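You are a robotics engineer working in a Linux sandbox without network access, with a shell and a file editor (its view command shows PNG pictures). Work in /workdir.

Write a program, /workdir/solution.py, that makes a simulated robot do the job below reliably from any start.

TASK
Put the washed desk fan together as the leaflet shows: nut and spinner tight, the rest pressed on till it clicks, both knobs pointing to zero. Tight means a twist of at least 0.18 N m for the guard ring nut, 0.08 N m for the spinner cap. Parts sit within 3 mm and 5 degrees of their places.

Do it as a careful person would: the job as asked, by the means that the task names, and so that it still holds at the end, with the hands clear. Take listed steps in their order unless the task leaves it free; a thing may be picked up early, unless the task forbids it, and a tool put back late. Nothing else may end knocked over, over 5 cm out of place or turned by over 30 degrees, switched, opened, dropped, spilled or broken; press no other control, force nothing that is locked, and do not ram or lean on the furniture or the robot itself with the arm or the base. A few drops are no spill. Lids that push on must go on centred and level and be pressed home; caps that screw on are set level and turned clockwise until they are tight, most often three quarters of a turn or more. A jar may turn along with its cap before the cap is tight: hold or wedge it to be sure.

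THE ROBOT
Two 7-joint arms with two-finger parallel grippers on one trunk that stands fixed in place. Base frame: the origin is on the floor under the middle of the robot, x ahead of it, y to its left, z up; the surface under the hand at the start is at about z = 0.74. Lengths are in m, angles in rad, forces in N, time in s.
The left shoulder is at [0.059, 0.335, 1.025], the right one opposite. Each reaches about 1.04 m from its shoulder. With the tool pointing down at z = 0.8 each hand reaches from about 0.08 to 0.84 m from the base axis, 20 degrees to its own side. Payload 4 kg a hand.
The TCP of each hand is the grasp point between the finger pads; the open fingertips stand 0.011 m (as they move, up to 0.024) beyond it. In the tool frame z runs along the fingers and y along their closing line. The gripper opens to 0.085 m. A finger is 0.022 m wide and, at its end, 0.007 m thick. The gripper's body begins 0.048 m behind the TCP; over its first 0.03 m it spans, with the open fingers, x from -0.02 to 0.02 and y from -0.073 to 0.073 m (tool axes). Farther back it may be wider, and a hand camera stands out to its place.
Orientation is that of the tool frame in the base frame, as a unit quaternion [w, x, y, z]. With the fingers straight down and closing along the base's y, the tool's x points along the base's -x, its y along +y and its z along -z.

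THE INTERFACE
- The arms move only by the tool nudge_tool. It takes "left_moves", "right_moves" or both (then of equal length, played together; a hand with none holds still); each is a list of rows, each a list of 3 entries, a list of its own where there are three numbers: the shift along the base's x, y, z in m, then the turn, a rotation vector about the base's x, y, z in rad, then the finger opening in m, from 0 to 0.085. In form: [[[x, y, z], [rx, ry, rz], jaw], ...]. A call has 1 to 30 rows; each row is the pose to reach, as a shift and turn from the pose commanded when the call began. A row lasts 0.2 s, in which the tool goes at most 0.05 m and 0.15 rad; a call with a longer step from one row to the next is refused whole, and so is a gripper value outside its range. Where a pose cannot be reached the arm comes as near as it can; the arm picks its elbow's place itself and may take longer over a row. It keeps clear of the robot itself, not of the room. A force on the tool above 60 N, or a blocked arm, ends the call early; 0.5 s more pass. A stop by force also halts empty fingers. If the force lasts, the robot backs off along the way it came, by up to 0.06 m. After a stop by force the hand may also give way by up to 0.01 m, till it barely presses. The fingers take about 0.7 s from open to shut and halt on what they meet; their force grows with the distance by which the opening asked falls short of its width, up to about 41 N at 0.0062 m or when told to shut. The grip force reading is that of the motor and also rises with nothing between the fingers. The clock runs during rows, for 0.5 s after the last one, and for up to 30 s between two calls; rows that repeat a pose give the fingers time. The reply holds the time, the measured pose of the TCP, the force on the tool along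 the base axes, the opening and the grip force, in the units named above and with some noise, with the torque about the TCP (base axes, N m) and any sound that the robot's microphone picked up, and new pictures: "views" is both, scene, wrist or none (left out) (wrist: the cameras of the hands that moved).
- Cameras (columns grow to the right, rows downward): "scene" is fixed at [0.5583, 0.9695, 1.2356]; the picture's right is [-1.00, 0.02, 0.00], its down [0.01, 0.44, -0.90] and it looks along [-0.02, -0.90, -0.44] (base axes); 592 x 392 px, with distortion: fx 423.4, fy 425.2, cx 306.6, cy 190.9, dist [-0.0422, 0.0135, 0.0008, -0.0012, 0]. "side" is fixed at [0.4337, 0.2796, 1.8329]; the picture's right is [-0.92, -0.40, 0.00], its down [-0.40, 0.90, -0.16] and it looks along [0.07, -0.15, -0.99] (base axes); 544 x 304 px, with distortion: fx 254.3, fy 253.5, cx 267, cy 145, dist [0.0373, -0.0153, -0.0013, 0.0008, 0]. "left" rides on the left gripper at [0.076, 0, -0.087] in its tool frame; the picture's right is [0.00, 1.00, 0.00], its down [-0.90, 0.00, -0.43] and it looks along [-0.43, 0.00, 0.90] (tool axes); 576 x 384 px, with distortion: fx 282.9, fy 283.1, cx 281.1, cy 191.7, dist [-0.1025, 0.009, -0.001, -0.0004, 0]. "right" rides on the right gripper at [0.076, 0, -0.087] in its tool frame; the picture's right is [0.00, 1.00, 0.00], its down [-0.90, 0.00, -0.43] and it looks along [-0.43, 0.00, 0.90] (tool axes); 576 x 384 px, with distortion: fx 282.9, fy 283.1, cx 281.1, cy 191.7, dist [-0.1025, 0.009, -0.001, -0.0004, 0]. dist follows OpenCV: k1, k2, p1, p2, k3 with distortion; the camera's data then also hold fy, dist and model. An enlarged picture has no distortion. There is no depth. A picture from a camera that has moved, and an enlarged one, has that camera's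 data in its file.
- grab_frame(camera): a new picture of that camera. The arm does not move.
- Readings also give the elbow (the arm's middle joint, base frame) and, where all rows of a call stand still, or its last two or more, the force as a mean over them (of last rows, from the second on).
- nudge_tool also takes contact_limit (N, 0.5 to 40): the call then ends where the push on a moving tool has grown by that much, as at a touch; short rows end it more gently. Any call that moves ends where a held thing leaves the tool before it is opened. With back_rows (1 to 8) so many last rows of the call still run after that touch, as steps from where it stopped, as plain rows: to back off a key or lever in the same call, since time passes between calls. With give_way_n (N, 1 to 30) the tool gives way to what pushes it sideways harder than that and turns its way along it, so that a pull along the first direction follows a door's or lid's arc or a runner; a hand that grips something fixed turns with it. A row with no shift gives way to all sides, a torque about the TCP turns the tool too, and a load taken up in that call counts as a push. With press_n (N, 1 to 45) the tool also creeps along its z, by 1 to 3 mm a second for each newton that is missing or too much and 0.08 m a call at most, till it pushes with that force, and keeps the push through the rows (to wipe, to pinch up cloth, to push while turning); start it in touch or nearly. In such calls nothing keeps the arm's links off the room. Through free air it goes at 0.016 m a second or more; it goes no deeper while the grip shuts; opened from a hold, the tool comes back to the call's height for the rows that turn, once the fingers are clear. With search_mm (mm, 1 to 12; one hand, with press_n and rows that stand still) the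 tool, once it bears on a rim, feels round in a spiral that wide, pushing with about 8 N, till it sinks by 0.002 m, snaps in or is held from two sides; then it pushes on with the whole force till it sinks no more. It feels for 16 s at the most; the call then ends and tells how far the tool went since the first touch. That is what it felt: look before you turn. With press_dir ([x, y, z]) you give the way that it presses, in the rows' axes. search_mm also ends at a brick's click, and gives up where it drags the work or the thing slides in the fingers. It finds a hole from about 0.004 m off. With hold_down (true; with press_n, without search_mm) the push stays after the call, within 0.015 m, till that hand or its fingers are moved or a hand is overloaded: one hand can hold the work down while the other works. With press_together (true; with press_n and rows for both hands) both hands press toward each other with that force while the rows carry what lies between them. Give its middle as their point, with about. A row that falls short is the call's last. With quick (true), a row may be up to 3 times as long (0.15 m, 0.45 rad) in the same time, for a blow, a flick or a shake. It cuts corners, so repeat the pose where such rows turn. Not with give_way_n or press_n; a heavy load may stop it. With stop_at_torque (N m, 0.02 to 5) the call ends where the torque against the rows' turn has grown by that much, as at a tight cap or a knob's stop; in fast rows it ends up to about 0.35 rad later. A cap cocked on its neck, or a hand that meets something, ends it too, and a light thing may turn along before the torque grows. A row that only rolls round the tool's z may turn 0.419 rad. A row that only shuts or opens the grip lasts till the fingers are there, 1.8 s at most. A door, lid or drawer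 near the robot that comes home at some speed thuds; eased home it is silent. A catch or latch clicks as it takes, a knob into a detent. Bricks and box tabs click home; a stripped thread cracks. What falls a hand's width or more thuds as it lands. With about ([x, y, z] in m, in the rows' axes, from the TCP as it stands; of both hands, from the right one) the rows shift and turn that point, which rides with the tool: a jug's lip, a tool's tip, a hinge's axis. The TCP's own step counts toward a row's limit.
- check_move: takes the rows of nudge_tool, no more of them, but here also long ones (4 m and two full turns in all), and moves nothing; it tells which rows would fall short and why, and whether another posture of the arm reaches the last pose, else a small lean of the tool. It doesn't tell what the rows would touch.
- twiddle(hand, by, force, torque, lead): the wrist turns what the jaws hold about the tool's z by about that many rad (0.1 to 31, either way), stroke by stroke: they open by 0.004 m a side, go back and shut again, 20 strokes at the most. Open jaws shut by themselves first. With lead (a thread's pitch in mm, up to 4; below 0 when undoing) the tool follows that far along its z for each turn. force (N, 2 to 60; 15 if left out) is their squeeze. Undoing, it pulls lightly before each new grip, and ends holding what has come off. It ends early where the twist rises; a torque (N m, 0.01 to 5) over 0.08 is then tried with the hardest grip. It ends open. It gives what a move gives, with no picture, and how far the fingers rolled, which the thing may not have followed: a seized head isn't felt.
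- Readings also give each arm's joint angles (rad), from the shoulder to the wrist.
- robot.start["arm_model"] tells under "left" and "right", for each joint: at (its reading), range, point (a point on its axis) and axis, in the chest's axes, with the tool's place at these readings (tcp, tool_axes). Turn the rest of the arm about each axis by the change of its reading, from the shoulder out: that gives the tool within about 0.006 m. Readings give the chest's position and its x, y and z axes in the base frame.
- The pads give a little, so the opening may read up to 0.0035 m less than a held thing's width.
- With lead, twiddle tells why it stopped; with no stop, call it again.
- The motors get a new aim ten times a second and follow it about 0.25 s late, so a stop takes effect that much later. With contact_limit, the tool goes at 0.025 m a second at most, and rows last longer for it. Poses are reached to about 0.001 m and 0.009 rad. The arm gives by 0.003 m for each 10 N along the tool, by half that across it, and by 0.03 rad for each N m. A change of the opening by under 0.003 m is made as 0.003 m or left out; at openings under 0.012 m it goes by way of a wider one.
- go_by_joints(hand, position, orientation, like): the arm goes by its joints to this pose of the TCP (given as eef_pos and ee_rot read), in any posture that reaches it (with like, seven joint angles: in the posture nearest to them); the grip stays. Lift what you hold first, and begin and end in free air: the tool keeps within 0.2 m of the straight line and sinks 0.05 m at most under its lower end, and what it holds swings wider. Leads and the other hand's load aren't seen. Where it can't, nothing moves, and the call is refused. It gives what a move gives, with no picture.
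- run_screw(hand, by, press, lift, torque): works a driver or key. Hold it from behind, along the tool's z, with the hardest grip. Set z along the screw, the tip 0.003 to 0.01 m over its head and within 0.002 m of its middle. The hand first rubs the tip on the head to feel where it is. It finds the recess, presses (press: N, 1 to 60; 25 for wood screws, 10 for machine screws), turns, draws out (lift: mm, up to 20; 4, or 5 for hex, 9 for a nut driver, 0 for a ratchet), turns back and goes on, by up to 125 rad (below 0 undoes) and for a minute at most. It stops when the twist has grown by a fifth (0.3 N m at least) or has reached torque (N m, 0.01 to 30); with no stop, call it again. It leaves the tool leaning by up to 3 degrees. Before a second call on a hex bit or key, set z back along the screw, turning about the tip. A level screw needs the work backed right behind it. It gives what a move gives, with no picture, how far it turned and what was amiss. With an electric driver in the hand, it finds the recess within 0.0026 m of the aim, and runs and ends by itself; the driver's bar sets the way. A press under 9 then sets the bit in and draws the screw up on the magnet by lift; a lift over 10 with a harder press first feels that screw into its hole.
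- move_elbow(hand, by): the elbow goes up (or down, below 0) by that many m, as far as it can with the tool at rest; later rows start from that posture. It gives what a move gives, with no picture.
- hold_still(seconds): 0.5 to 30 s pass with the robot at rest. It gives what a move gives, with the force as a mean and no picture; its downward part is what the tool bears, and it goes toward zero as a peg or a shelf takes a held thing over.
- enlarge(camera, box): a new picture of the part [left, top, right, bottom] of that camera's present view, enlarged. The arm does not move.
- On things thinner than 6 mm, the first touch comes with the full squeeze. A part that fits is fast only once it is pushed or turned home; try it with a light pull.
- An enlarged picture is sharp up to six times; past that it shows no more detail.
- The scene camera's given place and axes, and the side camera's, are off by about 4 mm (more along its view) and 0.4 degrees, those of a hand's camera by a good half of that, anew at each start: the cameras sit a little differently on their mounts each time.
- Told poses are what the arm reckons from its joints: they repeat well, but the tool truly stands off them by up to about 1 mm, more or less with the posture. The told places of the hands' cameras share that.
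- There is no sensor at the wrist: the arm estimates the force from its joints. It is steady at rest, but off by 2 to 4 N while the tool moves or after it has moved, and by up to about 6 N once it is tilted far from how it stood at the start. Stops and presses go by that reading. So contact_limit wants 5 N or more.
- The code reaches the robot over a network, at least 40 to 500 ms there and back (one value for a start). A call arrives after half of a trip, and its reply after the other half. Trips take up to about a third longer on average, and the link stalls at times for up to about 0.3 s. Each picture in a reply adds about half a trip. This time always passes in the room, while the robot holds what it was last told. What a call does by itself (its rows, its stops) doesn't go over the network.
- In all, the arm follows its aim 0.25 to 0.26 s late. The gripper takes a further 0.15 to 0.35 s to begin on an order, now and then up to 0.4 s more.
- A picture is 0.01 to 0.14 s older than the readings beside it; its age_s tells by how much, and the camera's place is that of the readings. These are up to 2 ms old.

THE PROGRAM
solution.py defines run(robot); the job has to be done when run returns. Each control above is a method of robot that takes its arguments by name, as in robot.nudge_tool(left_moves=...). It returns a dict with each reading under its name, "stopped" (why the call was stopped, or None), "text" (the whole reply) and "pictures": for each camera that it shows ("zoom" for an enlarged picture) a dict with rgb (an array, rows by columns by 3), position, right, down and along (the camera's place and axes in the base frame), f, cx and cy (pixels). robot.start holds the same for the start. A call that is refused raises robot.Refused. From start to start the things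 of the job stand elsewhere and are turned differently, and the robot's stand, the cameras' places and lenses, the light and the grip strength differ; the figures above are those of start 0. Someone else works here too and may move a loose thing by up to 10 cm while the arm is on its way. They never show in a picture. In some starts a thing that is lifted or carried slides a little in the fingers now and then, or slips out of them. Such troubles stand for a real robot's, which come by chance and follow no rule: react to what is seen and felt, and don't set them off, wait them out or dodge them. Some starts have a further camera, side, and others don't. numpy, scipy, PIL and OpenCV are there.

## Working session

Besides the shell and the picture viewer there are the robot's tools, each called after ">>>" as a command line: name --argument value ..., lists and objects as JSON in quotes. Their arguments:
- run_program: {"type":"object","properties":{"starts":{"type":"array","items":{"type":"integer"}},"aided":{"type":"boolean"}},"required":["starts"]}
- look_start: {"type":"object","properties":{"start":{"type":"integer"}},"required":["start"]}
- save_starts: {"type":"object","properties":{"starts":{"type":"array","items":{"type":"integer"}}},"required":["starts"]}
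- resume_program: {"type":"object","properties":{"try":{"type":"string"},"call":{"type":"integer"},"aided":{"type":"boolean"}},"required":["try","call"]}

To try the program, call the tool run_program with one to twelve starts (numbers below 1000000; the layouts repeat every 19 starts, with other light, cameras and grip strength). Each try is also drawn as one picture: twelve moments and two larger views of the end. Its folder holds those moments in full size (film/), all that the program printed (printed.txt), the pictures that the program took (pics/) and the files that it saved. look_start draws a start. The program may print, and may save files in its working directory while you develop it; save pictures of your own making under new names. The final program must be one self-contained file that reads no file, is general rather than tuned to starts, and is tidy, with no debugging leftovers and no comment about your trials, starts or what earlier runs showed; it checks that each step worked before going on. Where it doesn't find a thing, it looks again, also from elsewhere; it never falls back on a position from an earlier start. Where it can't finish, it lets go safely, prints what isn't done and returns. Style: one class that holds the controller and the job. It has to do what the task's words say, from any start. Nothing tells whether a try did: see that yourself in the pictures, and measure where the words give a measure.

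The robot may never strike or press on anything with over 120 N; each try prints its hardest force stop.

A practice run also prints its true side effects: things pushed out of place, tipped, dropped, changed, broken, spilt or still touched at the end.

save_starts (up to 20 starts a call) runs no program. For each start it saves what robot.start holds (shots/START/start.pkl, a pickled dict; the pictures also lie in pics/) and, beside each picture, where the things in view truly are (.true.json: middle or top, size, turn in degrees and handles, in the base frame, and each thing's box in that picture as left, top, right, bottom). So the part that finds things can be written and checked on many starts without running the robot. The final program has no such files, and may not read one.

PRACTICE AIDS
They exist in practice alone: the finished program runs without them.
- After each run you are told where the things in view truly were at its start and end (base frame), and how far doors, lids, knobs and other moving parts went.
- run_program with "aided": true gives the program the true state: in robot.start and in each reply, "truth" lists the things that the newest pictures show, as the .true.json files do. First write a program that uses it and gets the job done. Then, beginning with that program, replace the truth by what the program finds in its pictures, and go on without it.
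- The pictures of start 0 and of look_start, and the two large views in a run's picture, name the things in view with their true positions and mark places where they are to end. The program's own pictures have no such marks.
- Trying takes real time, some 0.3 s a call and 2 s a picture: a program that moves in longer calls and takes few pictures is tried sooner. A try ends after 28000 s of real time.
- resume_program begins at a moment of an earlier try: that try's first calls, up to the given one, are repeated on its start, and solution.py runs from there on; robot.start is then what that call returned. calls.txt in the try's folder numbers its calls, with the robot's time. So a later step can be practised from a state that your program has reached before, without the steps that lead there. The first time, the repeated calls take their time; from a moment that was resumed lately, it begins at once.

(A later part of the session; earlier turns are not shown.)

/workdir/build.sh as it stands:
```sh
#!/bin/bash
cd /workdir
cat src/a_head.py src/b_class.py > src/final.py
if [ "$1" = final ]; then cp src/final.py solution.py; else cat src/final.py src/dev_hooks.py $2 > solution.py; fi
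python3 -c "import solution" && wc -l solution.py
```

```bash
cd /workdir && sed -n 1,520p src/b_class.py
```

```text
class FanAssembler:
    """The controller and the job. A step that goes wrong raises RuntimeError and is tried anew."""

    def __init__(self, robot):
        self.robot, self.readings = robot, robot.start
        self.jaw = dict.fromkeys(SIDE, OPEN)
        self.mount_error = {hand: np.zeros(6) for hand in SIDE}
        self.hold = self.fallen = None
        self.snaps = 0
        self.trays, self.bumps = [], []
        self.sightings = {name: np.zeros(GRID.shape[:2]) for name in (*PARTS, 'speed disc', 'timer disc', 'head')}
        self.axis, self.yaw, self.fan_known = None, 0., False
        self.placed, self.done = [], []

    # Readings

    def call(self, control, **arguments):
        reply = getattr(self.robot, control)(**arguments)
        if 'left_eef_pos' in reply:
            self.readings = reply
        self.snaps += sum('heard' in line and 'snap' in line for line in reply['text'].splitlines())
        return reply

    def tcp(self, hand):
        return np.array(self.readings[hand + '_eef_pos'])

    def axes(self, hand):
        return Rotation.from_quat(np.roll(self.readings[hand + '_ee_rot'], -1)).as_matrix()

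    def gap(self, hand):
        return self.readings[hand + '_finger_gap']

    def force(self, hand):
        return np.array(self.readings[hand + '_force'])

    def bearing(self, hand):
        """The hand's bearing, counted on past a half turn as the last joint is wound."""
        rough = heading(hand, self.tcp(hand)) - SIDE[hand] * self.readings[hand + '_joint angles'][6]
        return rough + wrap(bearing_of(self.axes(hand)) - rough)

    def contorted(self, hand):
        """Whether the elbow or the wrist has swung out of the arm's upright plane."""
        return max(map(abs, self.readings[hand + '_joint angles'][2:5:2])) > .5

    def holding(self, hand):
        return self.hold is not None and self.hold.hand == hand

    # Moving

    def nudge(self, hand, steps, **options):
        """Play (shift, turn) steps; tell whether they were stopped, and notice a part that is lost."""
        rows = [[list(map(float, shift)), list(map(float, turn)), float(self.jaw[hand])] for shift, turn in steps]
        stopped = self.call('nudge_tool', **{hand + '_moves': rows}, **options)['stopped']
        if self.holding(hand) and ('left the tool' in (stopped or '') or self.gap(hand) < self.hold.gap * .6):
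            self.fallen = self.hold.name, self.tcp(hand) + self.axes(hand) @ self.hold.top
            self.hold = None
            raise RuntimeError(f'the {self.fallen[0]} slipped out of the fingers')
        return stopped

    def shift(self, hand, step, turn=0.):
        """Move the arm's aim a little, turn it about the upright, and let the force settle."""
        return self.nudge(hand, [(step * share, turn * share * UP) for share in (.5, 1, 1, 1)])

    def grip(self, hand, opening):
        self.jaw[hand] = opening
        self.nudge(hand, [(np.zeros(3), np.zeros(3))])

    def glide(self, hand, point, axes=None, touch=None, pace=.04):
        """Go straight to a pose. With touch, a push of that force ends the move and True is returned."""
        start, first = self.tcp(hand), self.bearing(hand)
        axes = self.axes(hand) if axes is None else axes
        roll = heading(hand, point) + twist_of(hand, point, axes) - first
        if abs(wrap(roll)) < .2:
            roll = wrap(roll)
        own = about_z(-first) @ self.axes(hand)
        swing = turn_of(about_z(-first - roll) @ axes @ own.T)
        count = int(max(np.linalg.norm(point - start) / pace, np.hypot(np.linalg.norm(swing), roll) / .135)) + 1
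        poses = [(start + (point - start) * share, about_z(first + roll * share) @ spin(swing * share) @ own)
                 for share in (*np.linspace(0, 1, count + 1), 1, 1)]
        for k in range(0, count + 2, 22):
            steps = [(spot - poses[k][0], turn_of(turned @ poses[k][1].T)) for spot, turned in poses[k + 1:k + 23]]
            stopped = self.nudge(hand, steps, **({'contact_limit': touch} if touch else {}))
            if stopped and not touch:
                raise RuntimeError(f'the {hand} hand was stopped: {stopped}')
            if stopped:
                return True
        return False

    def rise(self, hand, by):
        self.glide(hand, within_reach(hand, self.tcp(hand) + by * UP, self.axes(hand)), pace=.025)

    def withdraw(self, hand):
        """Open the empty fingers a little and draw them back along their length."""
        self.grip(hand, min(OPEN, self.gap(hand) + .012))
        axes = self.axes(hand)
        self.glide(hand, within_reach(hand, self.tcp(hand) - .1 * axes[:, 2], axes), pace=.025)

    def body(self, hand):
        """Points of the hand and of what it holds, in the tool frame."""
        points = hand_points(self.gap(hand), self.gap(hand))
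        if self.holding(hand):
            part = PARTS[self.hold.name]
            rim = spokes(24) * part.radius - part.height * UP
            points = np.vstack([points, self.hold.top + rim @ self.hold.level])
        return points

    def travel(self, hand, point, axes):
        """Go up, over and down to a pose, or as near as the arm reaches, clear of all that is known."""
        start, before, first = self.tcp(hand), self.axes(hand), self.bearing(hand)
        point = within_reach(hand, point, axes)
        roll = heading(hand, point) + twist_of(hand, point, axes) - first
        body, posts = self.body(hand), self.obstacles()
        least = max(start[2], point[2])
        for height in np.arange(least, max(least + .01, 1.2), .02):
            near = within_reach(hand, np.r_[start[:2], height], before)
            far = within_reach(hand, np.r_[point[:2], height], axes)
            if all(clearance(near + (far - near) * share + body @ (about_z(roll * turn) @ end).T, posts) > .012
                   for share in np.linspace(0, 1, 15) for turn, end in ((share, before), (share - 1, axes))):
                break
        if height > start[2] + .005:
            self.glide(hand, near)
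        if height > point[2] + .005:
            self.glide(hand, far, axes)
        for _ in range(3):
            self.glide(hand, point, axes)
            if np.linalg.norm(self.tcp(hand) - point) < .01 and np.linalg.norm(self.axes(hand) - axes) < .1:
                return
        raise RuntimeError(f'the {hand} arm does not reach where it should')

    def park(self, hand):
        """Bring the hand to its side of the table, and the arm to its plain posture."""
        spot = np.array([.42, .45 * SIDE[hand], 1.08])
        axes = attitude(heading(hand, spot), .2)
        if apart(self.tcp(hand), spot) > .02:
            self.travel(hand, spot, axes)
        if self.contorted(hand):
            self.call('go_by_joints', hand=hand, position=spot.tolist(), like=[0, .3, 0, 1.5, 0, 1.2, 0],
                      orientation=np.roll(Rotation.from_matrix(axes).as_quat(), 1).tolist())

    def take_turn(self, hand):
        """Get the other hand out of the way."""
        self.park(OTHER[hand])
        if self.contorted(hand):
            self.park(hand)

    # What stands where

    def place(self, name):
        return self.axis + about_z(self.yaw)[:2, :2] @ PINS.get(name, (0, 0))

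    def height_of(self, name):
        return PARTS[name].seat if name in self.done else PARTS[name].rest

    def fan_top(self):
        return max([SHAFT_TOP] + [PARTS[name].rest for name in self.placed])

    def approach(self, name):
        """The height of a part's top at which it comes in over its place."""
        return (PARTS[name].entry if name in PINS else self.fan_top() + PARTS[name].height) + .016

    def floor(self, spot):
        on_tray = any(inside(spot, (-TRAY_HALF, TRAY_HALF), *tray) for tray in self.trays)
        return TRAY_FLOOR if on_tray else TABLE

    def far_edge(self):
        """How far ahead the trays reach; the leaflet stands a little beyond."""
        return max((centre[0] for centre, _ in self.trays), default=.7) + TRAY_HALF[0]

    def nearer_hand(self, spot):
        return min(SIDE, key=lambda hand: apart(spot, SHOULDER[hand]))

    def fan_posts(self, skip=None):
        yoke = self.axis + np.outer([-.045, .045], about_z(self.yaw)[:2, 0])
        posts = [posts_at(self.axis, .034, .87), posts_at(self.axis, .014, SHAFT_TOP), posts_at(yoke, .016, .87)]
        for name in set(self.placed) - {skip}:
            part = PARTS[name]
            if name == 'rear guard':
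                posts += [posts_at(self.axis, part.radius, part.rest - part.height, HEAD_BOTTOM),
                          posts_at(self.axis + spokes(72)[:, :2] * part.offset, .004, part.rest, HEAD_BOTTOM)]
            else:
                posts.append(posts_at(self.place(name), part.radius, part.rest, 0 if name in PINS else HEAD_BOTTOM))
        return np.vstack(posts)

    def table_posts(self, skip=None):
        posts = [np.zeros((0, 5)), *self.bumps]
        posts += [posts_at(rectangle((-TRAY_HALF, TRAY_HALF), *tray), .006, TRAY_RIM) for tray in self.trays]
        for name, part in PARTS.items():
            spot, score = peak(self.sightings[name])
            if name != skip and name not in self.placed and score > .3:
                posts.append(posts_at(spot, part.radius + .003, TRAY_FLOOR + part.height))
        return np.vstack(posts)

    def obstacles(self, skip=None):
        if not self.fan_known:
            return np.vstack([self.table_posts(skip), posts_at((.6, 0), .4, SHAFT_TOP)])
        plate = posts_at(rectangle(PLATE, self.axis, self.yaw), .004, PLATE_TOP)
        return np.vstack([self.table_posts(skip), self.fan_posts(), plate])

    # Looking

    def picture(self, hand):
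        return remount(self.call('grab_frame', camera=hand)['pictures'][hand], self.mount_error[hand])

    def close_up(self, hand, point, size):
        """An enlarged picture, size across, about a point."""
        x, y, depth = ((point - self.tcp(hand)) @ self.axes(hand) - CAMERA) @ CAMERA_AXES
        half = np.clip(size / depth * 283 / 2, 32, 190) * np.array([1.5, 1])
        middle = np.clip(np.array([x, y]) * 283 / depth + [281, 192], half + 1, [575, 383] - half)
        box = [int(edge) for edge in (*(middle - half), *(middle + half))]
        return remount(self.call('enlarge', camera=hand, box=box)['pictures']['zoom'], self.mount_error[hand])

    def measure(self, hand, outline, point, span=.008):
        """Fit an outline near a point in a new picture; None if it is not there.

        Its top is told for the point's height, and its centre for the height that its size shows.
        """
        size = 2 * (max(radius for profile in outline for radius, _ in profile) / 1000 + span) + .006
        pic = self.close_up(hand, point, size)
        centre, share = fit_outline(pic, outline, point, span)
        if share < (.45 if len(outline) > 2 else .55):
            return None
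        ray = centre - pic['position']
        return SimpleNamespace(top=centre + ray * (point - centre)[2] / ray[2], centre=centre, pic=pic)

    def hover(self, hand, point, axes, height, back=.015, aside=0.):
        """Bring the camera over a point, so that the point's height hardly affects where it shows."""
        shift = about_z(bearing_of(axes)) @ [back, aside, 0] - axes @ CAMERA
        body, posts = self.body(hand) @ axes.T, self.obstacles()
        for level in np.arange(height, 1.15, .01):
            spot = within_reach(hand, np.r_[point[:2] + shift[:2], level], axes)
            if clearance(spot + body, posts) > .015:
                break
        self.travel(hand, spot, axes)

    def scan(self, hand):
        """Take a wide picture and note what shows in it; what was there and does not show fades."""
        pic = self.picture(hand)
        view = plan_view(pic)
        kept = 1 - .4 * cv2.erode(view(.76)[1], np.ones((15, 15)))
        for name, old in self.sightings.items():
            if name not in self.placed and (name != 'head' or 'rear guard' in self.placed):
                self.sightings[name] = np.maximum(old * kept, likeness(view, name) * self.plausible(name))
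        return pic

    def expect(self, name, spot):
        """Note where a thing is to be looked for first."""
        self.sightings[name] = .5 * (apart(GRID, spot) < CELL)

    def plausible(self, name):
        """Weights against the pictures on the leaflet behind the trays, and the base's own colours."""
        weights = 1 - .5 * ramp(GRID[..., 0] - self.far_edge(), .03, .07)
        if name in PARTS and self.fan_known:
            weights *= 1 - inside(GRID, PLATE, self.axis, self.yaw, .005)
        return weights

    def survey(self, ahead=.54):
        """Look over the whole table from above."""
        pics = []
        for hand, stations in (('right', (-.36, -.18, 0.)), ('left', (.38, .16))):
            self.take_turn(hand)
            self.jaw[hand] = OPEN
            for station in stations:
                self.travel(hand, np.array([ahead, station, 1.1]), attitude(SIDE[hand] * np.pi / 2, .2))
                pics.append(self.scan(hand))
        if len(self.trays) < 2:
            self.trays = max(self.trays, find_trays(pics), key=len)
        return pics

    def candidates(self, name):
        """Look closer at each spot where a thing may be, surveying anew when none is left.

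        Yields the hand that hovers there and the spot, until the caller has what it wants.
        """
        for ahead in (None, .46, .6):
            if ahead:
                self.survey(ahead)
            for _ in range(4):
                spot, score = peak(self.sightings[name] * self.plausible(name))
                if score < .25:
                    break
                hand = self.nearer_hand(spot)
                self.take_turn(hand)
                self.jaw[hand] = OPEN
                height = .98 if name in PARTS else 1.06
                self.hover(hand, spot, attitude(heading(hand, spot), .2), height, back=0)
                self.scan(hand)
                found, score = peak(self.sightings[name] * self.plausible(name))
                if apart(found, spot) < .04:
                    yield hand, found
                    self.sightings[name][apart(GRID, found) < .025] = 0
        raise RuntimeError(f'the {name} was not found')

    def locate(self, name):
        """Find a loose part; returns the hand that saw it, its top and, for a knob, its pointer."""
        part = PARTS[name]
        for hand, spot in self.candidates(name):
            seen = self.measure(hand, part.outline, np.r_[spot, self.floor(spot) + part.height], .012)
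            pointer = pointer_angle(seen.pic, seen.top) if seen and name in PINS else 0.
            if seen and pointer is not None:
                return hand, seen.top, pointer

    def see_dials(self, hand, speed):
        """Take the base's place from its dials, as discs or with their knobs on, if both show."""
        timer, score = peak(self.sightings['timer disc'] * (abs(apart(GRID, speed) - .08) < .008))
        if score < .15:
            return False
        self.set_base(speed, timer)
        self.hover(hand, (speed + timer) / 2, self.axes(hand), 1., back=0)
        dials = []
        for name in PINS:
            outline, height = (SET_KNOB, PARTS[name].seat) if name in self.placed else (DISC, PLATE_TOP)
            dials.append(self.measure(hand, outline, np.r_[self.place(name), height], .012))
        if not all(dials) or abs(apart(dials[0].top, dials[1].top) - .08) > .003:
            return False
        self.set_base(dials[0].top, dials[1].top)
        return True

    def see_head(self, hand, spot):
        """Take the motor's axis from what is on top of it, if that shows."""
        outline, height = self.summit()
        seen = self.measure(hand, outline, np.r_[spot, height], .012)
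        if seen:
            self.axis = seen.top[:2]
        return bool(seen)

    def set_base(self, speed, timer):
        self.yaw = direction(timer - speed)
        self.axis = (speed + timer)[:2] / 2 - about_z(self.yaw)[:2, :2] @ np.mean(list(PINS.values()), 0)

    def summit(self):
        """The outline to be seen on top of the motor's axis, and its height."""
        for name in self.placed[::-1]:
            if name not in (*PINS, 'rear guard'):
                return PARTS[name].outline, self.height_of(name)
        return BOSS, BOSS_TOP

    def find_fan(self):
        """Find the fan by its two dials or, once the rear guard hides them, by its head."""
        self.fan_known = False
        for hand, spot in self.candidates('head' if 'rear guard' in self.placed else 'speed disc'):
            self.fan_known = (self.see_head if 'rear guard' in self.placed else self.see_dials)(hand, spot)
            if self.fan_known:
                return

    def calibrate(self, names):
        """Work out how a camera sits on its hand, from views of one part from both sides."""
        name = min(names, key=lambda name: min(
            apart(peak(self.sightings[name])[0], shoulder) for shoulder in SHOULDER.values()))
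        hand, top, _ = self.locate(name)
        views = []
        for twist, height, back, aside in ((1.5, .85, .02, 0), (1.5, .85, .09, 0), (1.5, 1., .02, .1),
                                           (-1.5, 1., .02, .1), (-1.5, .85, .09, 0), (-1.5, .85, .02, 0)):
            self.hover(hand, top, attitude(heading(hand, top) + twist), height, back, aside * np.sign(twist))
            seen = self.measure(hand, PARTS[name].outline, top, .014)
            if seen:
                views.append((seen.pic, project(seen.pic, seen.top)))

        def residuals(values):
            centre = np.r_[values[6:], top[2]]
            misses = [(project(remount(pic, values[:6]), centre) - pixel) / pixels_per_metre(pic, centre)
                      for pic, pixel in views]
            return np.r_[np.ravel(misses) / .0002, values[:6] / .004]

        best = least_squares(residuals, np.r_[np.zeros(6), top[:2]], x_scale=.001)
        if len(views) < 5 or abs(best.fun).max() > 5:
            raise RuntimeError(f'the views of the {name} disagree')
        self.mount_error[hand] += best.x[:6]

    # Taking and putting down

    def placing(self, name, hold):
        """The easiest attitude in which to bring a part, held so, to its place, and its strain."""
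        part, spot, options = PARTS[name], self.place(name), []
        for angle in [self.yaw + np.pi / 2 - hold.pointer] if name in PINS else np.arange(-3., 3., .25):
            axes = about_z(angle) @ hold.level
            cost = strain(hold.hand, np.r_[spot, self.approach(name)] - axes @ hold.top, axes)
            if name in PINS and cost < np.inf:
                low = np.r_[spot, part.seat] - axes @ hold.top
                room = clearance(low + hand_points(part.width + .012, part.width) @ axes.T, self.fan_posts())
                cost += 200 * max(0, .025 - room) if room > .012 else np.inf
            options.append((cost, axes))
        return min(options, key=lambda option: option[0])

    def plan_grasp(self, hold, grip, top, leans, demerit):
        """Complete a hold with the best attitude of the tool, and with where the top then lies in it.

        demerit rates a hold for what is to follow.
        """
        posts, body = self.obstacles(hold.name), hand_points(grip.width + .012, grip.width)
        rims, posts, best = posts[posts[:, 3] == TRAY_RIM], posts[posts[:, 3] != TRAY_RIM], (np.inf, None)
        for lean, side, bearing in product(leans, (1, -1) if grip.offset else (0,), np.arange(60) * np.pi / 30):
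            over = tip_length(grip.width) * np.cos(lean) + .011 * abs(np.sin(lean)) - grip.depth
            point = top + about_z(bearing) @ [-np.tan(lean) * (over + grip.depth / 2), side * grip.offset, over]
            axes = attitude(bearing, lean)
            cost = 12 * abs(lean) + max(strain(hold.hand, point + way, axes) for way in (0, 1.2 * way_in(axes)))
            if cost >= best[0]:
                continue
            points = point + body @ axes.T
            room = min(clearance(points + .003 * UP, posts, lean < 0), clearance(points + way_in(axes), posts))
            to_rim = apart(points[points[:, 2] < TRAY_RIM, None], rims).min(initial=1)
            cost += 800 * max(0, .005 - room) + 20 * (room < 0) + 600 * max(0, .009 - to_rim)
            if cost < best[0]:
                option = SimpleNamespace(**vars(hold), level=axes, top=(top - point) @ axes)
                best = min(best, (cost + demerit(option), option), key=lambda entry: entry[0])
        if best[1] is None:
            raise RuntimeError(f'the {hold.name} is out of reach')
        return best[1]

    def descend(self, hand, point, axes, touch=10):
        """Come down on a pose in short steps, each of which corrects the last one's error."""
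        for over in (.006, .003, 0):
            if self.glide(hand, point + over * UP, axes, touch):
                return True
        return False

    def grasp(self, hold, grip, top):
        """Close the fingers on a part as planned, and note how it lies in them."""
        hand, axes = hold.hand, hold.level
        point = top - axes @ hold.top
        self.jaw[hand] = grip.width + .012
        self.travel(hand, point + way_in(axes), axes)
        if self.descend(hand, point, axes) and self.tcp(hand)[2] > point[2] + .005:
            tips = self.tcp(hand) + tip_length(self.gap(hand)) * axes[:, 2]
            self.bumps.append(posts_at(tips + np.outer([-1, 1], axes[:, 1]) * (self.gap(hand) / 2 + .004),
                                       .008, tips[2]))
            raise RuntimeError(f'the fingers met something beside the {hold.name}')
        self.close_on(hold, grip.width)
        hold.level = self.axes(hand)
        hold.top[[0, 2]] = ((top - self.tcp(hand)) @ hold.level)[[0, 2]]

    def close_on(self, hold, width):
        self.grip(hold.hand, 0.)
        hold.gap = self.gap(hold.hand)
        if not max(width - .0045, .001) < hold.gap < width + .0035:
            raise RuntimeError(f'the fingers did not close on the {hold.name}')
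        self.hold = hold
        self.sightings[hold.name][:] = 0

    def pick(self, name):
        """Take a part that stands upright on the table, in a way that suits its place."""
        part = PARTS[name]
        hand, top, pointer = self.locate(name)
        hold = self.plan_grasp(SimpleNamespace(name=name, hand=hand, pointer=pointer, pointers=[pointer]),
                               part, top, LEANS, lambda hold: min(self.placing(name, hold)[0], 12))
        self.jaw[hand] = part.width + .012
        self.hover(hand, top, hold.level, max(.84, top[2] + .07))
        seen = self.measure(hand, part.outline, top)
        if not seen or apart(seen.top, top) > .004:
            raise RuntimeError(f'the {name} is no longer where it was seen')
        self.grasp(hold, part, seen.top)
        self.rise(hand, .05)
        self.check_hold()

    def check_hold(self):
        """See how the held part lies in the fingers, and follow it if it has slid down."""
        hold, part = self.hold, PARTS[self.hold.name]
        tcp, axes = self.tcp(hold.hand), self.axes(hold.hand)
        top = tcp + axes @ hold.top
        seen = self.measure(hold.hand, part.outline, top)
        if not seen:
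            raise RuntimeError(f'the {hold.name} does not lie in the fingers as it should')
        eye = seen.pic['position']
        slide = (eye - top)[2] * (apart(top, eye) / apart(seen.top, eye) - 1)
        if slide > .0035:
            hold.top = hold.top - slide * UP @ axes
        pointer = pointer_angle(seen.pic, seen.top) if hold.name in PINS else None
        if pointer is not None:
            hold.pointers.append(pointer + bearing_of(hold.level) - bearing_of(axes))
            hold.pointer += np.median(wrap(np.array(hold.pointers) - hold.pointer))

    def release(self, hand):
        self.hold = None
        self.grip(hand, min(OPEN, self.gap(hand) + .012))
        self.rise(hand, .04)

    def put_down(self):
        """Set the held part down on a free spot of a tray."""
        hold, part, hand = self.hold, PARTS[self.hold.name], self.hold.hand
        body, posts, options = self.body(hand), self.obstacles(hold.name), []
        fitter = self.nearer_hand(self.place(hold.name))
        for spot, twist in product(GRID[::10, ::10].reshape(-1, 2), (0, -1.5, 1.5)):
            if self.floor(spot) == TRAY_FLOOR:
                axes = about_z(heading(hand, spot) + twist - bearing_of(hold.level)) @ hold.level
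                point = np.r_[spot, TRAY_FLOOR + part.height] - axes @ hold.top
                cost = (strain(hand, point + .06 * UP, axes) + 3 * (self.nearer_hand(spot) != fitter)
                        + 200 * max(0, part.radius + .035 - clearance(np.r_[spot, 0][None], posts))
                        + 800 * max(0, .008 - clearance(point + body @ axes.T, posts)))
                options.append((cost + 2 * apart(spot, self.axis), spot, point, axes))
        cost, spot, point, axes = min(options, key=lambda option: option[0], default=[np.inf] * 4)
        if cost == np.inf:
            raise RuntimeError(f'there is no room to put the {hold.name} down')
        self.travel(hand, point + .05 * UP, axes)
        self.glide(hand, point - .002 * UP, axes, touch=8)
        self.expect(hold.name, spot)
        self.release(hand)

    def shift_base(self):
        """Move the bare base to where both arms can work over it, if it does not stand so."""
        def excess(spot):
            near, far = sorted(apart(spot, shoulder) for shoulder in SHOULDER.values())
            pins = max(apart(self.place(name) + spot - self.axis,
                             SHOULDER[self.nearer_hand(peak(self.sightings[name])[0])]) for name in PINS)
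            return 3 * max(0, near - .645) + max(0, far - .68) + 2 * max(0, pins - .69)

        def free(spot):
            edge = rectangle(PLATE, spot, self.yaw)
            return edge[:, 0].min() > front and clearance(np.c_[edge, np.full(len(edge), TABLE)], posts) > .006

        if excess(self.axis) < .03 or not self.trays:
            return
        posts = self.table_posts() * [1, 1, 1, 2, 1]
        front = min(centre[0] for centre, _ in self.trays) - TRAY_HALF[0] - .02
        goals = sorted((self.axis + shift for shift in product(np.arange(-.2, .01, .01), np.arange(-.1, .11, .01))),
                       key=lambda spot: excess(spot) + .05 * apart(spot, self.axis))
        goal = next((spot for spot in goals if all(
            free(spot + (self.axis - spot) * share) for share in (0, .2, .4, .6))), self.axis)
        if excess(goal) > excess(self.axis) - .02:
            return
        hand, boss = self.nearer_hand(self.axis), np.r_[self.axis, BOSS_TOP]
```

```bash
cd /workdir && sed -n 520,870p src/b_class.py
```

```text
        hand, boss = self.nearer_hand(self.axis), np.r_[self.axis, BOSS_TOP]
        axes = attitude(heading(hand, boss), .3)
        self.take_turn(hand)
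        self.jaw[hand] = .05
        self.hover(hand, boss, axes, .97)
        seen = self.measure(hand, BOSS, boss)
        if not seen:
            raise RuntimeError('the base is no longer where it was seen')
        point = seen.top - .006 * UP - .014 * axes[:, 2]
        self.glide(hand, within_reach(hand, point + .075 * UP, axes), axes)
        if self.descend(hand, point, axes):
            raise RuntimeError('the fingers met something on the way to the base')
        self.grip(hand, 0.)
        if abs(self.gap(hand) - .0265) > .003:
            raise RuntimeError('the fingers did not close on the base')
        end = point + np.r_[goal - self.axis, 0]
        self.glide(hand, point + .012 * UP, axes, pace=.004)
        self.glide(hand, end + .012 * UP, axes, pace=.012)
        self.glide(hand, end - .002 * UP, axes, pace=.003)
        self.axis = goal
        self.grip(hand, .05)
        self.rise(hand, .08)
        self.expect('speed disc', self.place('speed knob'))
        self.find_fan()

    # Fetching a part that has fallen

    def look_round(self, point, height, back, size=None):
        """Pictures of a point from three sides: wide ones or, with a size, enlarged ones."""
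        hand, pics = self.nearer_hand(point), []
        self.take_turn(hand)
        self.jaw[hand] = OPEN
        for twist in np.copysign(2.1, twist_of(hand, self.tcp(hand), self.axes(hand))) * np.array([1, 0, -1]):
            self.hover(hand, point, attitude(heading(hand, point) + twist, .1), height, back)
            pics.append(self.close_up(hand, point, size) if size else self.picture(hand))
        return pics

    def search(self, name, spot):
        """Find a part that fell near a spot; returns its middle and the way its top faces."""
        part = PARTS[name]
        weights = (1 - .3 * ramp(apart(GRID, spot), .05, .3)) * self.plausible(None)
        weights = weights * ((LEVELS < HEAD_BOTTOM)[:, None, None] | (apart(GRID, self.axis) < .09))
        for x, y, radius, _, _ in self.table_posts(name):
            if radius > .01:
                weights[:, apart(GRID, (x, y)) < radius + .005] *= .5
        for ahead in (None, .54, .44):
            pics = self.survey(ahead) if ahead else self.look_round(spot, 1.1, .11)
            scores = stray_likeness(pics, part) * weights
            for _ in range(3):
                level, row, column = np.unravel_index(scores.argmax(), scores.shape)
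                if scores.max() < .1:
                    break
                guess = np.r_[GRID[row, column], LEVELS[level] - .005]
                close_ups = self.look_round(guess, guess[2] + .08 + part.radius, .1, 2 * part.radius + .045)
                middle, up, share = find_pose(close_ups, part.shape, guess)
                if share > .42:
                    return middle, -up if name == 'ring nut' and up[2] < 0 else up
                tried = (abs(LEVELS - guess[2]) < .035)[:, None, None] & (apart(GRID, guess) < .015)
                scores[tried] = weights[tried] = 0
        raise RuntimeError(f'the {name} was not found after its fall')

    def fetch(self, name, middle, up):
        """Take up a part however it lies, and stand it upright on a tray."""
        part, hand = PARTS[name], self.nearer_hand(middle)
        grip = SimpleNamespace(**{**vars(part), **(part.flipped if up[2] < -.6 else {})})
        top = middle + np.copysign(part.height / 2 - grip.depth / 2, up[2]) * up + grip.depth / 2 * UP
        if abs(up[2]) < .6:
            grip.depth, top = .016, middle + .008 * UP

        def demerit(hold):
            camera = top + hold.level @ (CAMERA - hold.top)
            return (200 * (hold.level[:, 1] @ up) ** 2 + 60 * max(0, camera[0] - self.far_edge())
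                    + 8 * (.6 < abs(lean_of(hold.level, up)) < 1.5))

        hold = self.plan_grasp(SimpleNamespace(name=name, hand=hand), grip, top, (*LEANS, -.3, -.6), demerit)
        self.take_turn(hand)
        self.grasp(hold, grip, top)
        axes, lean = hold.level, lean_of(hold.level, up)
        hold.top = hold.top + (middle + part.height / 2 * up - top) @ axes * [1, 0, 1]
        hold.level = attitude(0, lean if abs(lean) > 1.3 else np.clip(lean, -.6, .6))
        self.glide(hand, self.tcp(hand) + way_in(axes), pace=.02)
        self.stow()

    def hand_over(self):
        """Turn the held part's top toward the other hand, which takes it as from above."""
        old, part, giver, taker = self.hold, PARTS[self.hold.name], self.hold.hand, OTHER[self.hold.hand]
        meeting, slant, toward = np.array([.48, 0, 1.14]), 1.48, 1 if old.level[2, 0] > .3 else -1
        bearing = -SIDE[giver] * toward * np.pi / 2
        offering = attitude(bearing, lean_of(old.level) - toward * slant)
        taking = spin([SIDE[giver] * slant, 0, 0]) @ attitude(0)
        new = SimpleNamespace(name=old.name, hand=taker, level=attitude(0),
                              top=(tip_length(part.width) - part.depth) * UP)
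        self.park(taker)
        self.travel(giver, meeting + [0, .15 * SIDE[giver], -.02], attitude(bearing))
        for _ in range(2):
            self.glide(giver, meeting - offering @ old.top, offering)
        self.jaw[taker] = part.width + .018
        point = meeting - taking @ new.top
        self.glide(taker, point - .07 * taking[:, 2], taking)
        for short in (.02, 0):
            if self.glide(taker, point - short * taking[:, 2], taking, touch=10):
                break
        try:
            self.close_on(new, part.width)
            self.grip(giver, old.gap + .018)
        finally:
            self.withdraw(giver if self.holding(taker) else taker)
        self.park(giver)

    def stow(self):
        """Stand the held part upright on a tray, by way of the other hand if need be."""
        if abs(lean_of(self.hold.level)) > 1:
            self.hand_over()
        self.put_down()

    def retrieve(self):
        """Look for the part that fell, and bring it to where the work can go on with it."""
        name, spot = self.fallen
        part, (middle, up) = PARTS[name], self.search(name, spot)
        top = middle[2] + part.height / 2
        if up[2] > .997 and name not in PINS and apart(middle, self.axis) < .002 and abs(top - part.rest) < .003:
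            self.placed.append(name)
        elif up[2] > .997 and top < self.floor(middle) + part.height + .003 and apart(middle, self.axis) > .16:
            self.expect(name, middle)
        else:
            self.fetch(name, middle, up)
        self.fallen = None

    # Fitting the parts

    def sight_place(self, name):
        """With the part in hand, look past it at where it goes."""
        hold, part = self.hold, PARTS[name]
        cost, axes = self.placing(name, hold)
        if cost == np.inf:
            raise RuntimeError(f'the {name} cannot be brought to its place as it is held')
        outline, height = (DISC, PLATE_TOP) if name in PINS else self.summit()
        target = np.r_[self.place(name), height]
        level = self.approach(name) + .002 - (axes @ hold.top)[2]
        back = .015 + axes[2, 0] / axes[2, 2] * (level + (axes @ CAMERA)[2] - height)
        self.hover(hold.hand, target, axes, level, back, part.aside * SIDE[hold.hand])
        seen = self.measure(hold.hand, outline, target)
        if not seen or (name in PINS and apart(seen.top, target) > .003):
            raise RuntimeError('the fan is no longer where it was seen')
        self.axis = self.axis + (seen.top - target)[:2]

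    def insert(self, name):
        """Lower the held part onto its mate until it rests there."""
        hold, part, hand = self.hold, PARTS[name], self.hold.hand

        def pose(height):
            axes = self.placing(name, hold)[1]
            return np.r_[self.place(name), height] - axes @ hold.top, axes

        def proud():
            return (self.tcp(hand) + self.axes(hand) @ hold.top)[2] - part.rest

        self.travel(hand, *pose(self.approach(name)))
        if self.glide(hand, *pose(part.entry + .012), touch=10):
            raise RuntimeError(f'the {name} met something over its place')
        self.check_hold()
        if self.descend(hand, *pose(part.entry + .002)):
            raise RuntimeError(f'the {name} met something over its place')
        self.glide(hand, *pose(part.rest - .003), touch=7)
        if proud() > part.entry - part.rest - .002:
            self.nudge(hand, [(np.zeros(3), np.zeros(3))] * 4, press_n=10, search_mm=3, press_dir=[0, 0, -1])
        if proud() > max(part.entry - part.rest - .002, .003):
            raise RuntimeError(f'the {name} did not go onto its place')

    def bear_down(self, hand, force):
        """Push down step by step, giving way to the side, until a snap is heard or the force is reached.

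        Returns the point that the arm then aims at, which lies beyond the tool.
        """
        snaps, start = self.snaps, self.tcp(hand)
        aim = start
        while self.snaps == snaps and self.force(hand)[2] < force and aim[2] > start[2] - .06:
            step = self.force(hand) * [.0003, .0003, 0] - UP * (.003 if self.force(hand)[2] < force - 4 else .0015)
            if self.shift(hand, step):
                return self.tcp(hand)
            aim = aim + step
        return aim

    def push(self, hand, force):
        aim = self.bear_down(hand, force)
        self.shift(hand, self.tcp(hand) - aim)

    def inspect(self, hand, name, axes=None):
        """Look down on a part that was put on the fan; fails if it is not on its place."""
        top = np.r_[self.place(name), self.height_of(name)]
        self.hover(hand, top, self.axes(hand) if axes is None else axes, max(top[2] + .05 + PARTS[name].radius, .96))
        seen = self.measure(hand, SET_KNOB if name in PINS else PARTS[name].outline, top)
        if not seen or apart(seen.top, top) > .006:
            raise RuntimeError(f'the {name} does not show on its place')
        return seen

    def over(self, name):
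        """The hand and attitude, as upright as may be, with which to work on a placed part."""
        part, options = PARTS[name], []
        for hand, lean, bearing in product(SIDE, (0., .15, .3), np.arange(-3., 3.2, .1)):
            axes, top = attitude(bearing, lean), np.r_[self.place(name), part.seat]
            cost = strain(hand, top + .035 * UP, axes) + 30 * lean
            if name in PINS and cost < np.inf:
                points = top + .01 * UP + hand_points(part.width + .012, part.width) @ axes.T
                cost += 400 * max(0, .025 - clearance(points, self.fan_posts(name)))
            options.append((cost + 2 * (apart(self.tcp(hand), top) > .2), hand, axes))
        return min(options, key=lambda option: option[0])[1:]

    def press(self, name):
        """Press a part home with the shut fingertips."""
        hand, axes = self.over(name)
        self.take_turn(hand)
        self.jaw[hand] = 0.
        self.inspect(hand, name, axes)
        corner = axes @ [-.011 * (axes[2, 0] > .05), 0, tip_length(0)]
        point = np.r_[self.place(name), PARTS[name].seat] - corner
        self.glide(hand, within_reach(hand, np.r_[point[:2], self.tcp(hand)[2]], axes), axes)
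        self.glide(hand, point - .006 * UP, axes, touch=8)
        self.push(hand, 52)
        self.rise(hand, .04)

    def screw(self, name):
        """Run a threaded part down, taking aim anew every two turns, and tighten it."""
        part, (hand, axes) = PARTS[name], self.over(name)
        self.take_turn(hand)
        for _ in range(7):
            self.jaw[hand] = part.width + .012
            top = self.inspect(hand, name, axes).centre
            self.axis = top[:2]
            tips = np.clip(top[2], part.seat + .001, part.rest) - part.height + .003
            self.glide(hand, within_reach(hand, np.r_[self.axis, self.tcp(hand)[2]], axes), axes)
            if self.descend(hand, np.r_[self.axis, tips + tip_length(part.width)], axes):
                raise RuntimeError(f'the fingers met something beside the {name}')
            reply = self.call('twiddle', hand=hand, by=11., force=15, lead=1000 * PITCH, torque=part.torque)
            self.jaw[hand] = self.gap(hand)
            home = top[2] - reply['fingers rolled'] / (2 * np.pi) * PITCH < part.seat + .002
            tight = home and 'twist' in (reply['stopped'] or '')
            if tight and name == 'ring nut':
                self.tighten(hand, axes)
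            self.rise(hand, .04)
            if tight:
                return
        raise RuntimeError(f'the {name} does not get tight on its seat')

    def tighten(self, hand, axes):
        """Give the nut its last turn while bearing down, which keeps the base from turning along."""
        nut = PARTS['ring nut']
        self.glide(hand, np.r_[self.tcp(hand)[:2], nut.seat - .009 + tip_length(nut.width)], axes)
        self.grip(hand, 0.)
        aim, twists = self.bear_down(hand, 11), []
        while len(twists) < 10 and (len(twists) < 3 or np.mean(twists[-2:]) < .34):
            self.shift(hand, np.zeros(3), -.05)
            twists.append(self.readings[hand + '_wrist_torque'][2])
        self.shift(hand, self.tcp(hand) - aim)
        self.grip(hand, nut.width + .012)
        if np.mean(twists[-2:]) < .34:
            raise RuntimeError('the ring nut did not get tight')

    def point_to_zero(self, name):
        """Check a knob's pointer, and turn it to zero if it is off."""
        part, (hand, axes) = PARTS[name], self.over(name)
        self.take_turn(hand)
        for _ in range(4):
            self.jaw[hand] = part.width + .012
            seen = self.inspect(hand, name, axes)
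            pointer = pointer_angle(seen.pic, seen.top)
            error = 0. if pointer is None else wrap(pointer - self.yaw - np.pi / 2)
            if abs(error) < .04:
                return
            self.glide(hand, within_reach(hand, np.r_[seen.top[:2], self.tcp(hand)[2]], axes), axes)
            if self.descend(hand, seen.top - (tip_length(part.width) - .011) * axes[:, 2], axes):
                raise RuntimeError(f'the fingers met something beside the {name}')
            self.grip(hand, 0.)
            self.shift(hand, np.zeros(3), np.clip(-error, -.25, .25))
            self.release(hand)
        raise RuntimeError(f'the {name} does not stay at zero')

    def fit(self, name):
        """Bring one part to its place and make it fast."""
        part, snaps = PARTS[name], self.snaps
        if name not in self.placed:
            self.pick(name)
            hand = self.hold.hand
            self.sight_place(name)
            self.insert(name)
            if part.fix == 'press' and self.snaps == snaps:
                self.push(hand, 18)
            self.placed.append(name)
            self.release(hand)
        if part.fix == 'press' and self.snaps == snaps:
            self.press(name)
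            if self.snaps == snaps:
                raise RuntimeError(f'the {name} did not click')
        if part.fix == 'screw':
            self.screw(name)
        if name in PINS:
            self.point_to_zero(name)
        self.done.append(name)
        hand = min(SIDE, key=lambda hand: apart(self.tcp(hand), self.axis))
        self.axis = self.axis + self.inspect(hand, name).top[:2] - self.place(name)

    def let_go(self):
        """Bring the hands clear, and put down what is held."""
        for hand in SIDE:
            if self.tcp(hand)[2] < 1.02 and self.holding(hand):
                self.rise(hand, .06)
            elif self.tcp(hand)[2] < 1.02:
                self.withdraw(hand)
        if self.hold:
            self.stow()

    def recover(self):
        self.let_go()
        if self.fallen:
            self.retrieve()
        self.find_fan()

    def attempt(self, step, *arguments):
        for tries in range(5):
            try:
                if tries:
                    self.recover()
                return step(*arguments)
            except (RuntimeError, self.robot.Refused) as trouble:
                print(f'Trouble: {trouble}.')
        raise RuntimeError('one step failed again and again')

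    def run(self):
        try:
            self.attempt(self.survey)
            self.attempt(self.find_fan)
            self.attempt(self.calibrate, ('ring nut', 'rear guard'))
            self.attempt(self.calibrate, ('rotor', 'front guard'))
            self.attempt(self.find_fan)
            self.attempt(self.shift_base)
            for name in PARTS:
                self.attempt(self.fit, name)
        except RuntimeError as trouble:
            print(f'Giving up: {trouble}.')
        for step in (self.let_go, partial(self.park, 'left'), partial(self.park, 'right')):
            try:
                step()
            except (RuntimeError, self.robot.Refused) as trouble:
                print(f'Trouble: {trouble}.')
        missing = [name for name in PARTS if name not in self.done]
        print('Not done: ' + ', '.join(missing) + '.' if missing else 'The fan is assembled.')


def run(robot):
    FanAssembler(robot).run()
```

```bash
cd /workdir && cat src/dev_hooks.py dev/inject.py dev/x_drops.py dev/ed.py dev/show.py; ls runs | tail -5; ls
```

```text
# ---------------- DEV HOOKS ----------------
import pickle as _pk, time as _time, traceback as _tb, builtins as _bi
_LOG = []; _REC = []; _TRUTH = {}
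np.set_printoptions(precision=4, suppress=True, linewidth=250)
def _log(s, *a): _LOG.append('%6.1f #%d ' % (s.readings['time_s'], s.ncalls) + ' '.join(str(x) for x in a))
_NAMES = {'rear guard': 'rear fan guard', 'ring nut': 'guard ring nut', 'rotor': 'fan rotor', 'spinner': 'spinner cap', 'front guard': 'front fan guard'}
_fit = fit_outline
_CUR = [None]
def fit_outline(pic, outline, centre, span, **kw):
    r = _fit(pic, outline, centre, span); s = _CUR[0]
    who = [f.name for f in _tb.extract_stack()[:-1] if f.name not in ('w', 'measure')][-1]
    nm = next((n for n, p in PARTS.items() if p.outline is outline), 'disc' if outline is DISC else 'boss' if outline is BOSS else 'setknob')
    _log(s, '    fit[%d]' % len(_REC), who, nm, np.round(r[0], 4), 'd', np.round((r[0] - centre) * 1e3, 1), 'share %.2f' % r[1])
    _REC.append(dict(pic=dict(pic, rgb=cv2.imencode('.jpg', pic['rgb'], [1, 95])[1]), outline=outline, centre=centre, span=span, kw=kw, r=r, who=who, nm=nm))
    return r
_fp = find_pose
def _pack(pic): return dict(pic, rgb=cv2.imencode('.jpg', pic['rgb'], [1, 97, 7, 0x111111])[1])
def find_pose(pics, shape, centre):
    r = _fp(pics, shape, centre); s = _CUR[0]; t = _TRUTH.get(_NAMES.get(s.fallen[0], s.fallen[0]))
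    _log(s, '    pose[%d]' % len(_REC), 'guess', centre, '->', r[0], 'tilt %.0f share %.2f' % (np.degrees(np.arccos(r[1][2])), r[2]), *(('TRUE', t['centre'], t['tilt']) if t else ()))
    _REC.append(dict(pics=[_pack(p) for p in pics], centre=centre, r=r, who='pose', nm=s.fallen[0], t=t))
    return r
_sl = stray_likeness
def stray_likeness(pics, part):
    s = _CUR[0]; _log(s, '    stray[%d]' % len(_REC))
    _REC.append(dict(pics=[_pack(p) for p in pics], who='stray', nm=s.fallen[0], spot=s.fallen[1], axis=s.axis, yaw=s.yaw, trays=s.trays, placed=list(s.placed), truth=dict(_TRUTH), t=_TRUTH.get(_NAMES.get(s.fallen[0], s.fallen[0]))))
    return _sl(pics, part)
class Dev(FanAssembler):
    ncalls = 0
    def call(s, control, **a):
        r = FanAssembler.call(s, control, **a); s.ncalls += 1
        for l in r['text'].splitlines():
            if 'heard' in l: _log(s, '  ***', l)
        h = a.get('hand') or ('left' if 'left_moves' in a else 'right')
        if control in ('nudge_tool', 'twiddle'):
            opt = {k: v for k, v in a.items() if 'moves' not in k and k != 'hand'}
            extra = {k: r[k] for k in ('fingers rolled', 'strokes') if k in r}
            _log(s, '      .', h, s.tcp(h), 'F', r[h + '_force'], 'Tz', r[h + '_wrist_torque'][2], 'gap', s.gap(h), 'q', np.round(r[h + '_joint angles'][2:], 1), opt or '', extra or '', ('STOP ' + r['stopped'][:150]) if r['stopped'] else '')
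        tr = r.get('truth')
        for t in (tr['things'] if isinstance(tr, dict) else tr or []): _TRUTH[t['name']] = t
        return r
def _wrap(name):
    f = getattr(FanAssembler, name)
    def w(s, *a, **k):
        _log(s, '>', name, *[x for x in a if isinstance(x, (str, int, float))])
        try: r = f(s, *a, **k)
        except Exception as e:
            if not getattr(e, 'logged', 0): e.logged = 1; _log(s, '!!', name, repr(e))
            raise
        if name == 'plan_grasp': _log(s, '  plan lean %.2f twist %.2f' % (np.arcsin(r.level[2, 0]), twist_of(r.hand, a[2], r.level)), 'top', r.top)
        if name == 'search':
            t = _TRUTH.get(_NAMES.get(a[0], a[0]), {}); _log(s, '  FOUND', a[0], r[0], 'tilt %.0f' % np.degrees(np.arccos(r[1][2])), 'r %.3f' % apart(r[0], s.axis), 'TRUE', t.get('centre'), t.get('tilt'))
        if name == 'calibrate': _log(s, '  mount', {h: np.round(v * 1e3, 1) for h, v in s.mount_error.items()})
        if name in ('find_fan', 'sight_place'): _log(s, '  axis', s.axis, 'yaw %.1f' % np.degrees(s.yaw))
        if name == 'survey': _log(s, '  trays', s.trays)
        if name == 'check_hold': _log(s, '  hold', s.hold.top, 'lean %.3f' % np.arcsin(s.hold.level[2, 0]))
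        if name == 'check_hold' and _NAMES.get(s.hold.name, s.hold.name) in _TRUTH:
            t = _TRUTH[_NAMES.get(s.hold.name, s.hold.name)]; h = s.hold.hand
            _log(s, '  TRUE hold', np.round((np.array(t['centre']) + PARTS[s.hold.name].height / 2 * UP - s.tcp(h)) @ s.axes(h) * 1e3, 1), 'tilt', t['tilt'], 'yaw', t['yaw'], 'mine %.1f' % np.degrees(wrap(s.hold.pointer - bearing_of(s.hold.level) + bearing_of(s.axes(h)) - np.pi / 2)))
        if name == 'inspect' and a[1] in PINS: _log(s, '  pointer err %.1f' % np.degrees(wrap((pointer_angle(r.pic, r.top) or 9) - np.pi / 2 - s.yaw)))
        if name == 'insert': _log(s, '  proud %.1f' % (((s.tcp(s.hold.hand) + s.axes(s.hold.hand) @ s.hold.top)[2] - PARTS[a[0]].rest) * 1e3), 'off', np.round(((s.tcp(s.hold.hand) + s.axes(s.hold.hand) @ s.hold.top)[:2] - s.place(a[0])) * 1e3, 1))
        if name == 'fit':
            for n in (_NAMES.get(a[0], a[0]), 'desk fan base'):
                if n in _TRUTH: _log(s, '  TRUE', n, *[_TRUTH[n][k] for k in ('centre', 'yaw', 'tilt', 'foot_top_z')])
        return r
    setattr(Dev, name, w)
for _n in ('survey find_fan calibrate shift_base fit pick plan_grasp check_hold sight_place insert push press screw tighten inspect put_down recover release search fetch hand_over point_to_zero').split():
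    if hasattr(FanAssembler, _n): _wrap(_n)
def run(robot):
    s = _CUR[0] = Dev(robot); t = _time.process_time()
    try: s.run()
    except BaseException: _LOG.append(_tb.format_exc()); print(_tb.format_exc()[-700:])
    finally:
        _log(s, 'cpu %.0f' % (_time.process_time() - t)); open('log.txt', 'w').write('\n'.join(_LOG) + '\n'); _pk.dump(_REC, open('rec.pkl', 'wb'))

# ---- drop injection (practice only) ----
def _nudge(s, hand, steps, **options):
    plan = getattr(s, 'drop', None)
    if plan and s.holding(hand) and s.hold.name == plan[0]:
        top = s.tcp(hand) + s.axes(hand) @ s.hold.top; goal = s.place(plan[0])
        allsteps = [(np.zeros(3), np.zeros(3))] + list(steps)
        def at(u):
            k = min(int(u), len(steps) - 1); f = u - k
            return tuple(allsteps[k][j] * (1 - f) + allsteps[k + 1][j] * f for j in (0, 1))
        for u in np.arange(0, len(steps) + .01, .05):
            sh, tu = at(u); p = s.tcp(hand) + sh + spin(tu) @ s.axes(hand) @ s.hold.top
            if apart(p, goal) <= plan[1] + .002 and (plan[1] > 0 or p[2] < plan[3]):
                s.drop = None; wide = s.gap(hand) + .008; k = int(u)
                if plan[2]: k = max(0, k - 2); seq = [(x, 0.) for x in steps[:k]] + [(x, wide) for x in (list(steps[k:]) + [steps[-1]] * 5)[:5]]
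                else: seq = [(x, 0.) for x in steps[:k]] + [((sh, tu), 0.)] + [((sh, tu), wide)] * 4
                s.call('nudge_tool', **{hand + '_moves': [[list(map(float, x[0])), list(map(float, x[1])), float(j)] for x, j in seq[:30]]})
                _log(s, 'DROPPED', plan, 'at', p)
                name, s.hold = s.hold.name, s.hold
                s.hold.gap = 1.
                return FanAssembler.nudge(s, hand, [(.02 * UP, np.zeros(3))])
    return FanAssembler.nudge(s, hand, steps, **options)
Dev.nudge = _nudge
def _plan(s, rng, name):
    d = [0., 0., rng.uniform(0, .02), rng.uniform(0, .07), rng.uniform(0, .07), rng.uniform(.05, .2), rng.uniform(.05, .2)][rng.integers(7)]
    return (name, d, bool(rng.integers(2)) and d > .05, rng.uniform(PARTS[name].entry + .013, s.approach(name) + .001))
def _rng(robot): return np.random.default_rng(int(abs(robot.start['pictures']['scene']['position'][0]) * 1e4) + int(robot.start['pictures']['scene']['rgb'].sum() % 1000))
def run(robot):
    s = _CUR[0] = Dev(robot); rng = _rng(robot); seen = set(); t0 = _time.process_time(); fit0, screw0, pick0 = s.fit, s.screw, s.pick
    def screw(name):
        if _TRUTH[_NAMES[name]]['tilt'] > 90 or SCREW: screw0(name)
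    def pick(name):
        pick0(name)
        if name in PINS and rng.random() < P_TURN:
            e = rng.choice([-1, 1]) * rng.uniform(.07, .2); _log(s, 'INJECT pointer', e); s.hold.pointer += e; s.hold.pointers = [s.hold.pointer] * 4
    def fit(name):
        s.drop = None
        if name not in seen:
            seen.add(name); u = rng.random()
            if u < P_DROP.get(name, P_DROP['*']): s.drop = _plan(s, rng, name)
            elif rng.random() < P_FLIP.get(name, 0):
                hand, top, _ = s.locate(name); _log(s, 'INJECT flip', name)
                flipped = PARTS[name].flipped; PARTS[name].flipped = {}
                try: s.fetch(name, top - PARTS[name].height / 2 * UP, -UP)
                finally: PARTS[name].flipped = flipped
                s.fallen = name, np.r_[peak(s.sightings[name])[0], .8]; raise RuntimeError('flipped ' + name)
        return fit0(name)
    s.fit, s.screw, s.pick = fit, screw, pick
    try: s.run()
    except BaseException: _LOG.append(_tb.format_exc()); print(_tb.format_exc()[-500:])
    finally:
        _log(s, 'cpu %.0f' % (_time.process_time() - t0)); open('log.txt', 'w').write('\n'.join(_LOG) + '\n'); _pk.dump(_REC, open('rec.pkl', 'wb'))
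import re
class F:
    def __init__(f,p): f.p=p; f.s=open(p).read()
    def rep(f,a,b,cnt=1):
        assert f.s.count(a)==cnt,(a,f.s.count(a)); f.s=f.s.replace(a,b); f.save()
    def span(f,name):
        m=re.search(r'    def %s\(self.*?(?=\n    def |\n    # |\n\ndef )'%name,f.s,re.S) or re.search(r'^def %s\(.*?(?=\n\n\S|\Z)'%name,f.s,re.S|re.M)
        assert m,name; return m
    def method(f,name,new):
        m=f.span(name); f.s=f.s[:m.start()]+new.strip('\n')+'\n'+f.s[m.end():]; f.save()
    def drop(f,name):
        m=f.span(name); f.s=f.s[:m.start()]+f.s[m.end():].lstrip('\n'); f.save()
    def save(f): open(f.p,'w').write(f.s)
A,B,H=F('/workdir/src/a_head.py'),F('/workdir/src/b_class.py'),F('/workdir/src/dev_hooks.py')
"""show.py RUN i j k ... : draw recorded fits (refit with the present code if R=1)"""
import sys,os,pickle; sys.path[:0]=['src','dev']
from final import *; from ld import sheet
def rec(run): return pickle.load(open('/workdir/runs/%s/rec.pkl'%run,'rb'))
def pic_of(r): return dict(r['pic'],rgb=cv2.imdecode(r['pic']['rgb'],1))
def drawn(r,outline=None,res=None):
    pic=pic_of(r); top=(res or r["r"])[0]; P,_=contour(pic,outline or r['outline'],top,60)
    im=pic['rgb'].copy()
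    for p in project(pic,top+P): cv2.circle(im,(int(round(p[0])),int(round(p[1]))),1,(255,0,0),-1)
    return im
if __name__=='__main__':
    ims=[];lab=[]
    for a in sys.argv[1:]:
        if '_' in a: R=rec(a); run=a; continue
        r=R[int(a)]; ims.append(drawn(r)); lab.append('%s %s %s %s %.2f'%(run,a,r['who'],r['nm'],r["r"][-1]))
    sheet(ims,'/tmp/m.png',int(os.environ.get('C',4)),float(os.environ.get('S',.62)),lab)
018_start4
018_start6
018_start9
019_start3
020_start3
base.py
build.sh
dev
exp1.py
mont.py
pics
runs
shots
show.py
solution.py
src
start0
truth.py
vis0.py
```

```bash
cd /workdir && echo "SCREW=False; P_TURN=.4; P_DROP={'*':.4}; P_FLIP={'ring nut':.4,'hub cover':.4}" > /tmp/p.py; cat dev/inject.py dev/x_drops.py /tmp/p.py > /tmp/xx.py; ./build.sh x /tmp/xx.py
```

```text
1540 solution.py
```

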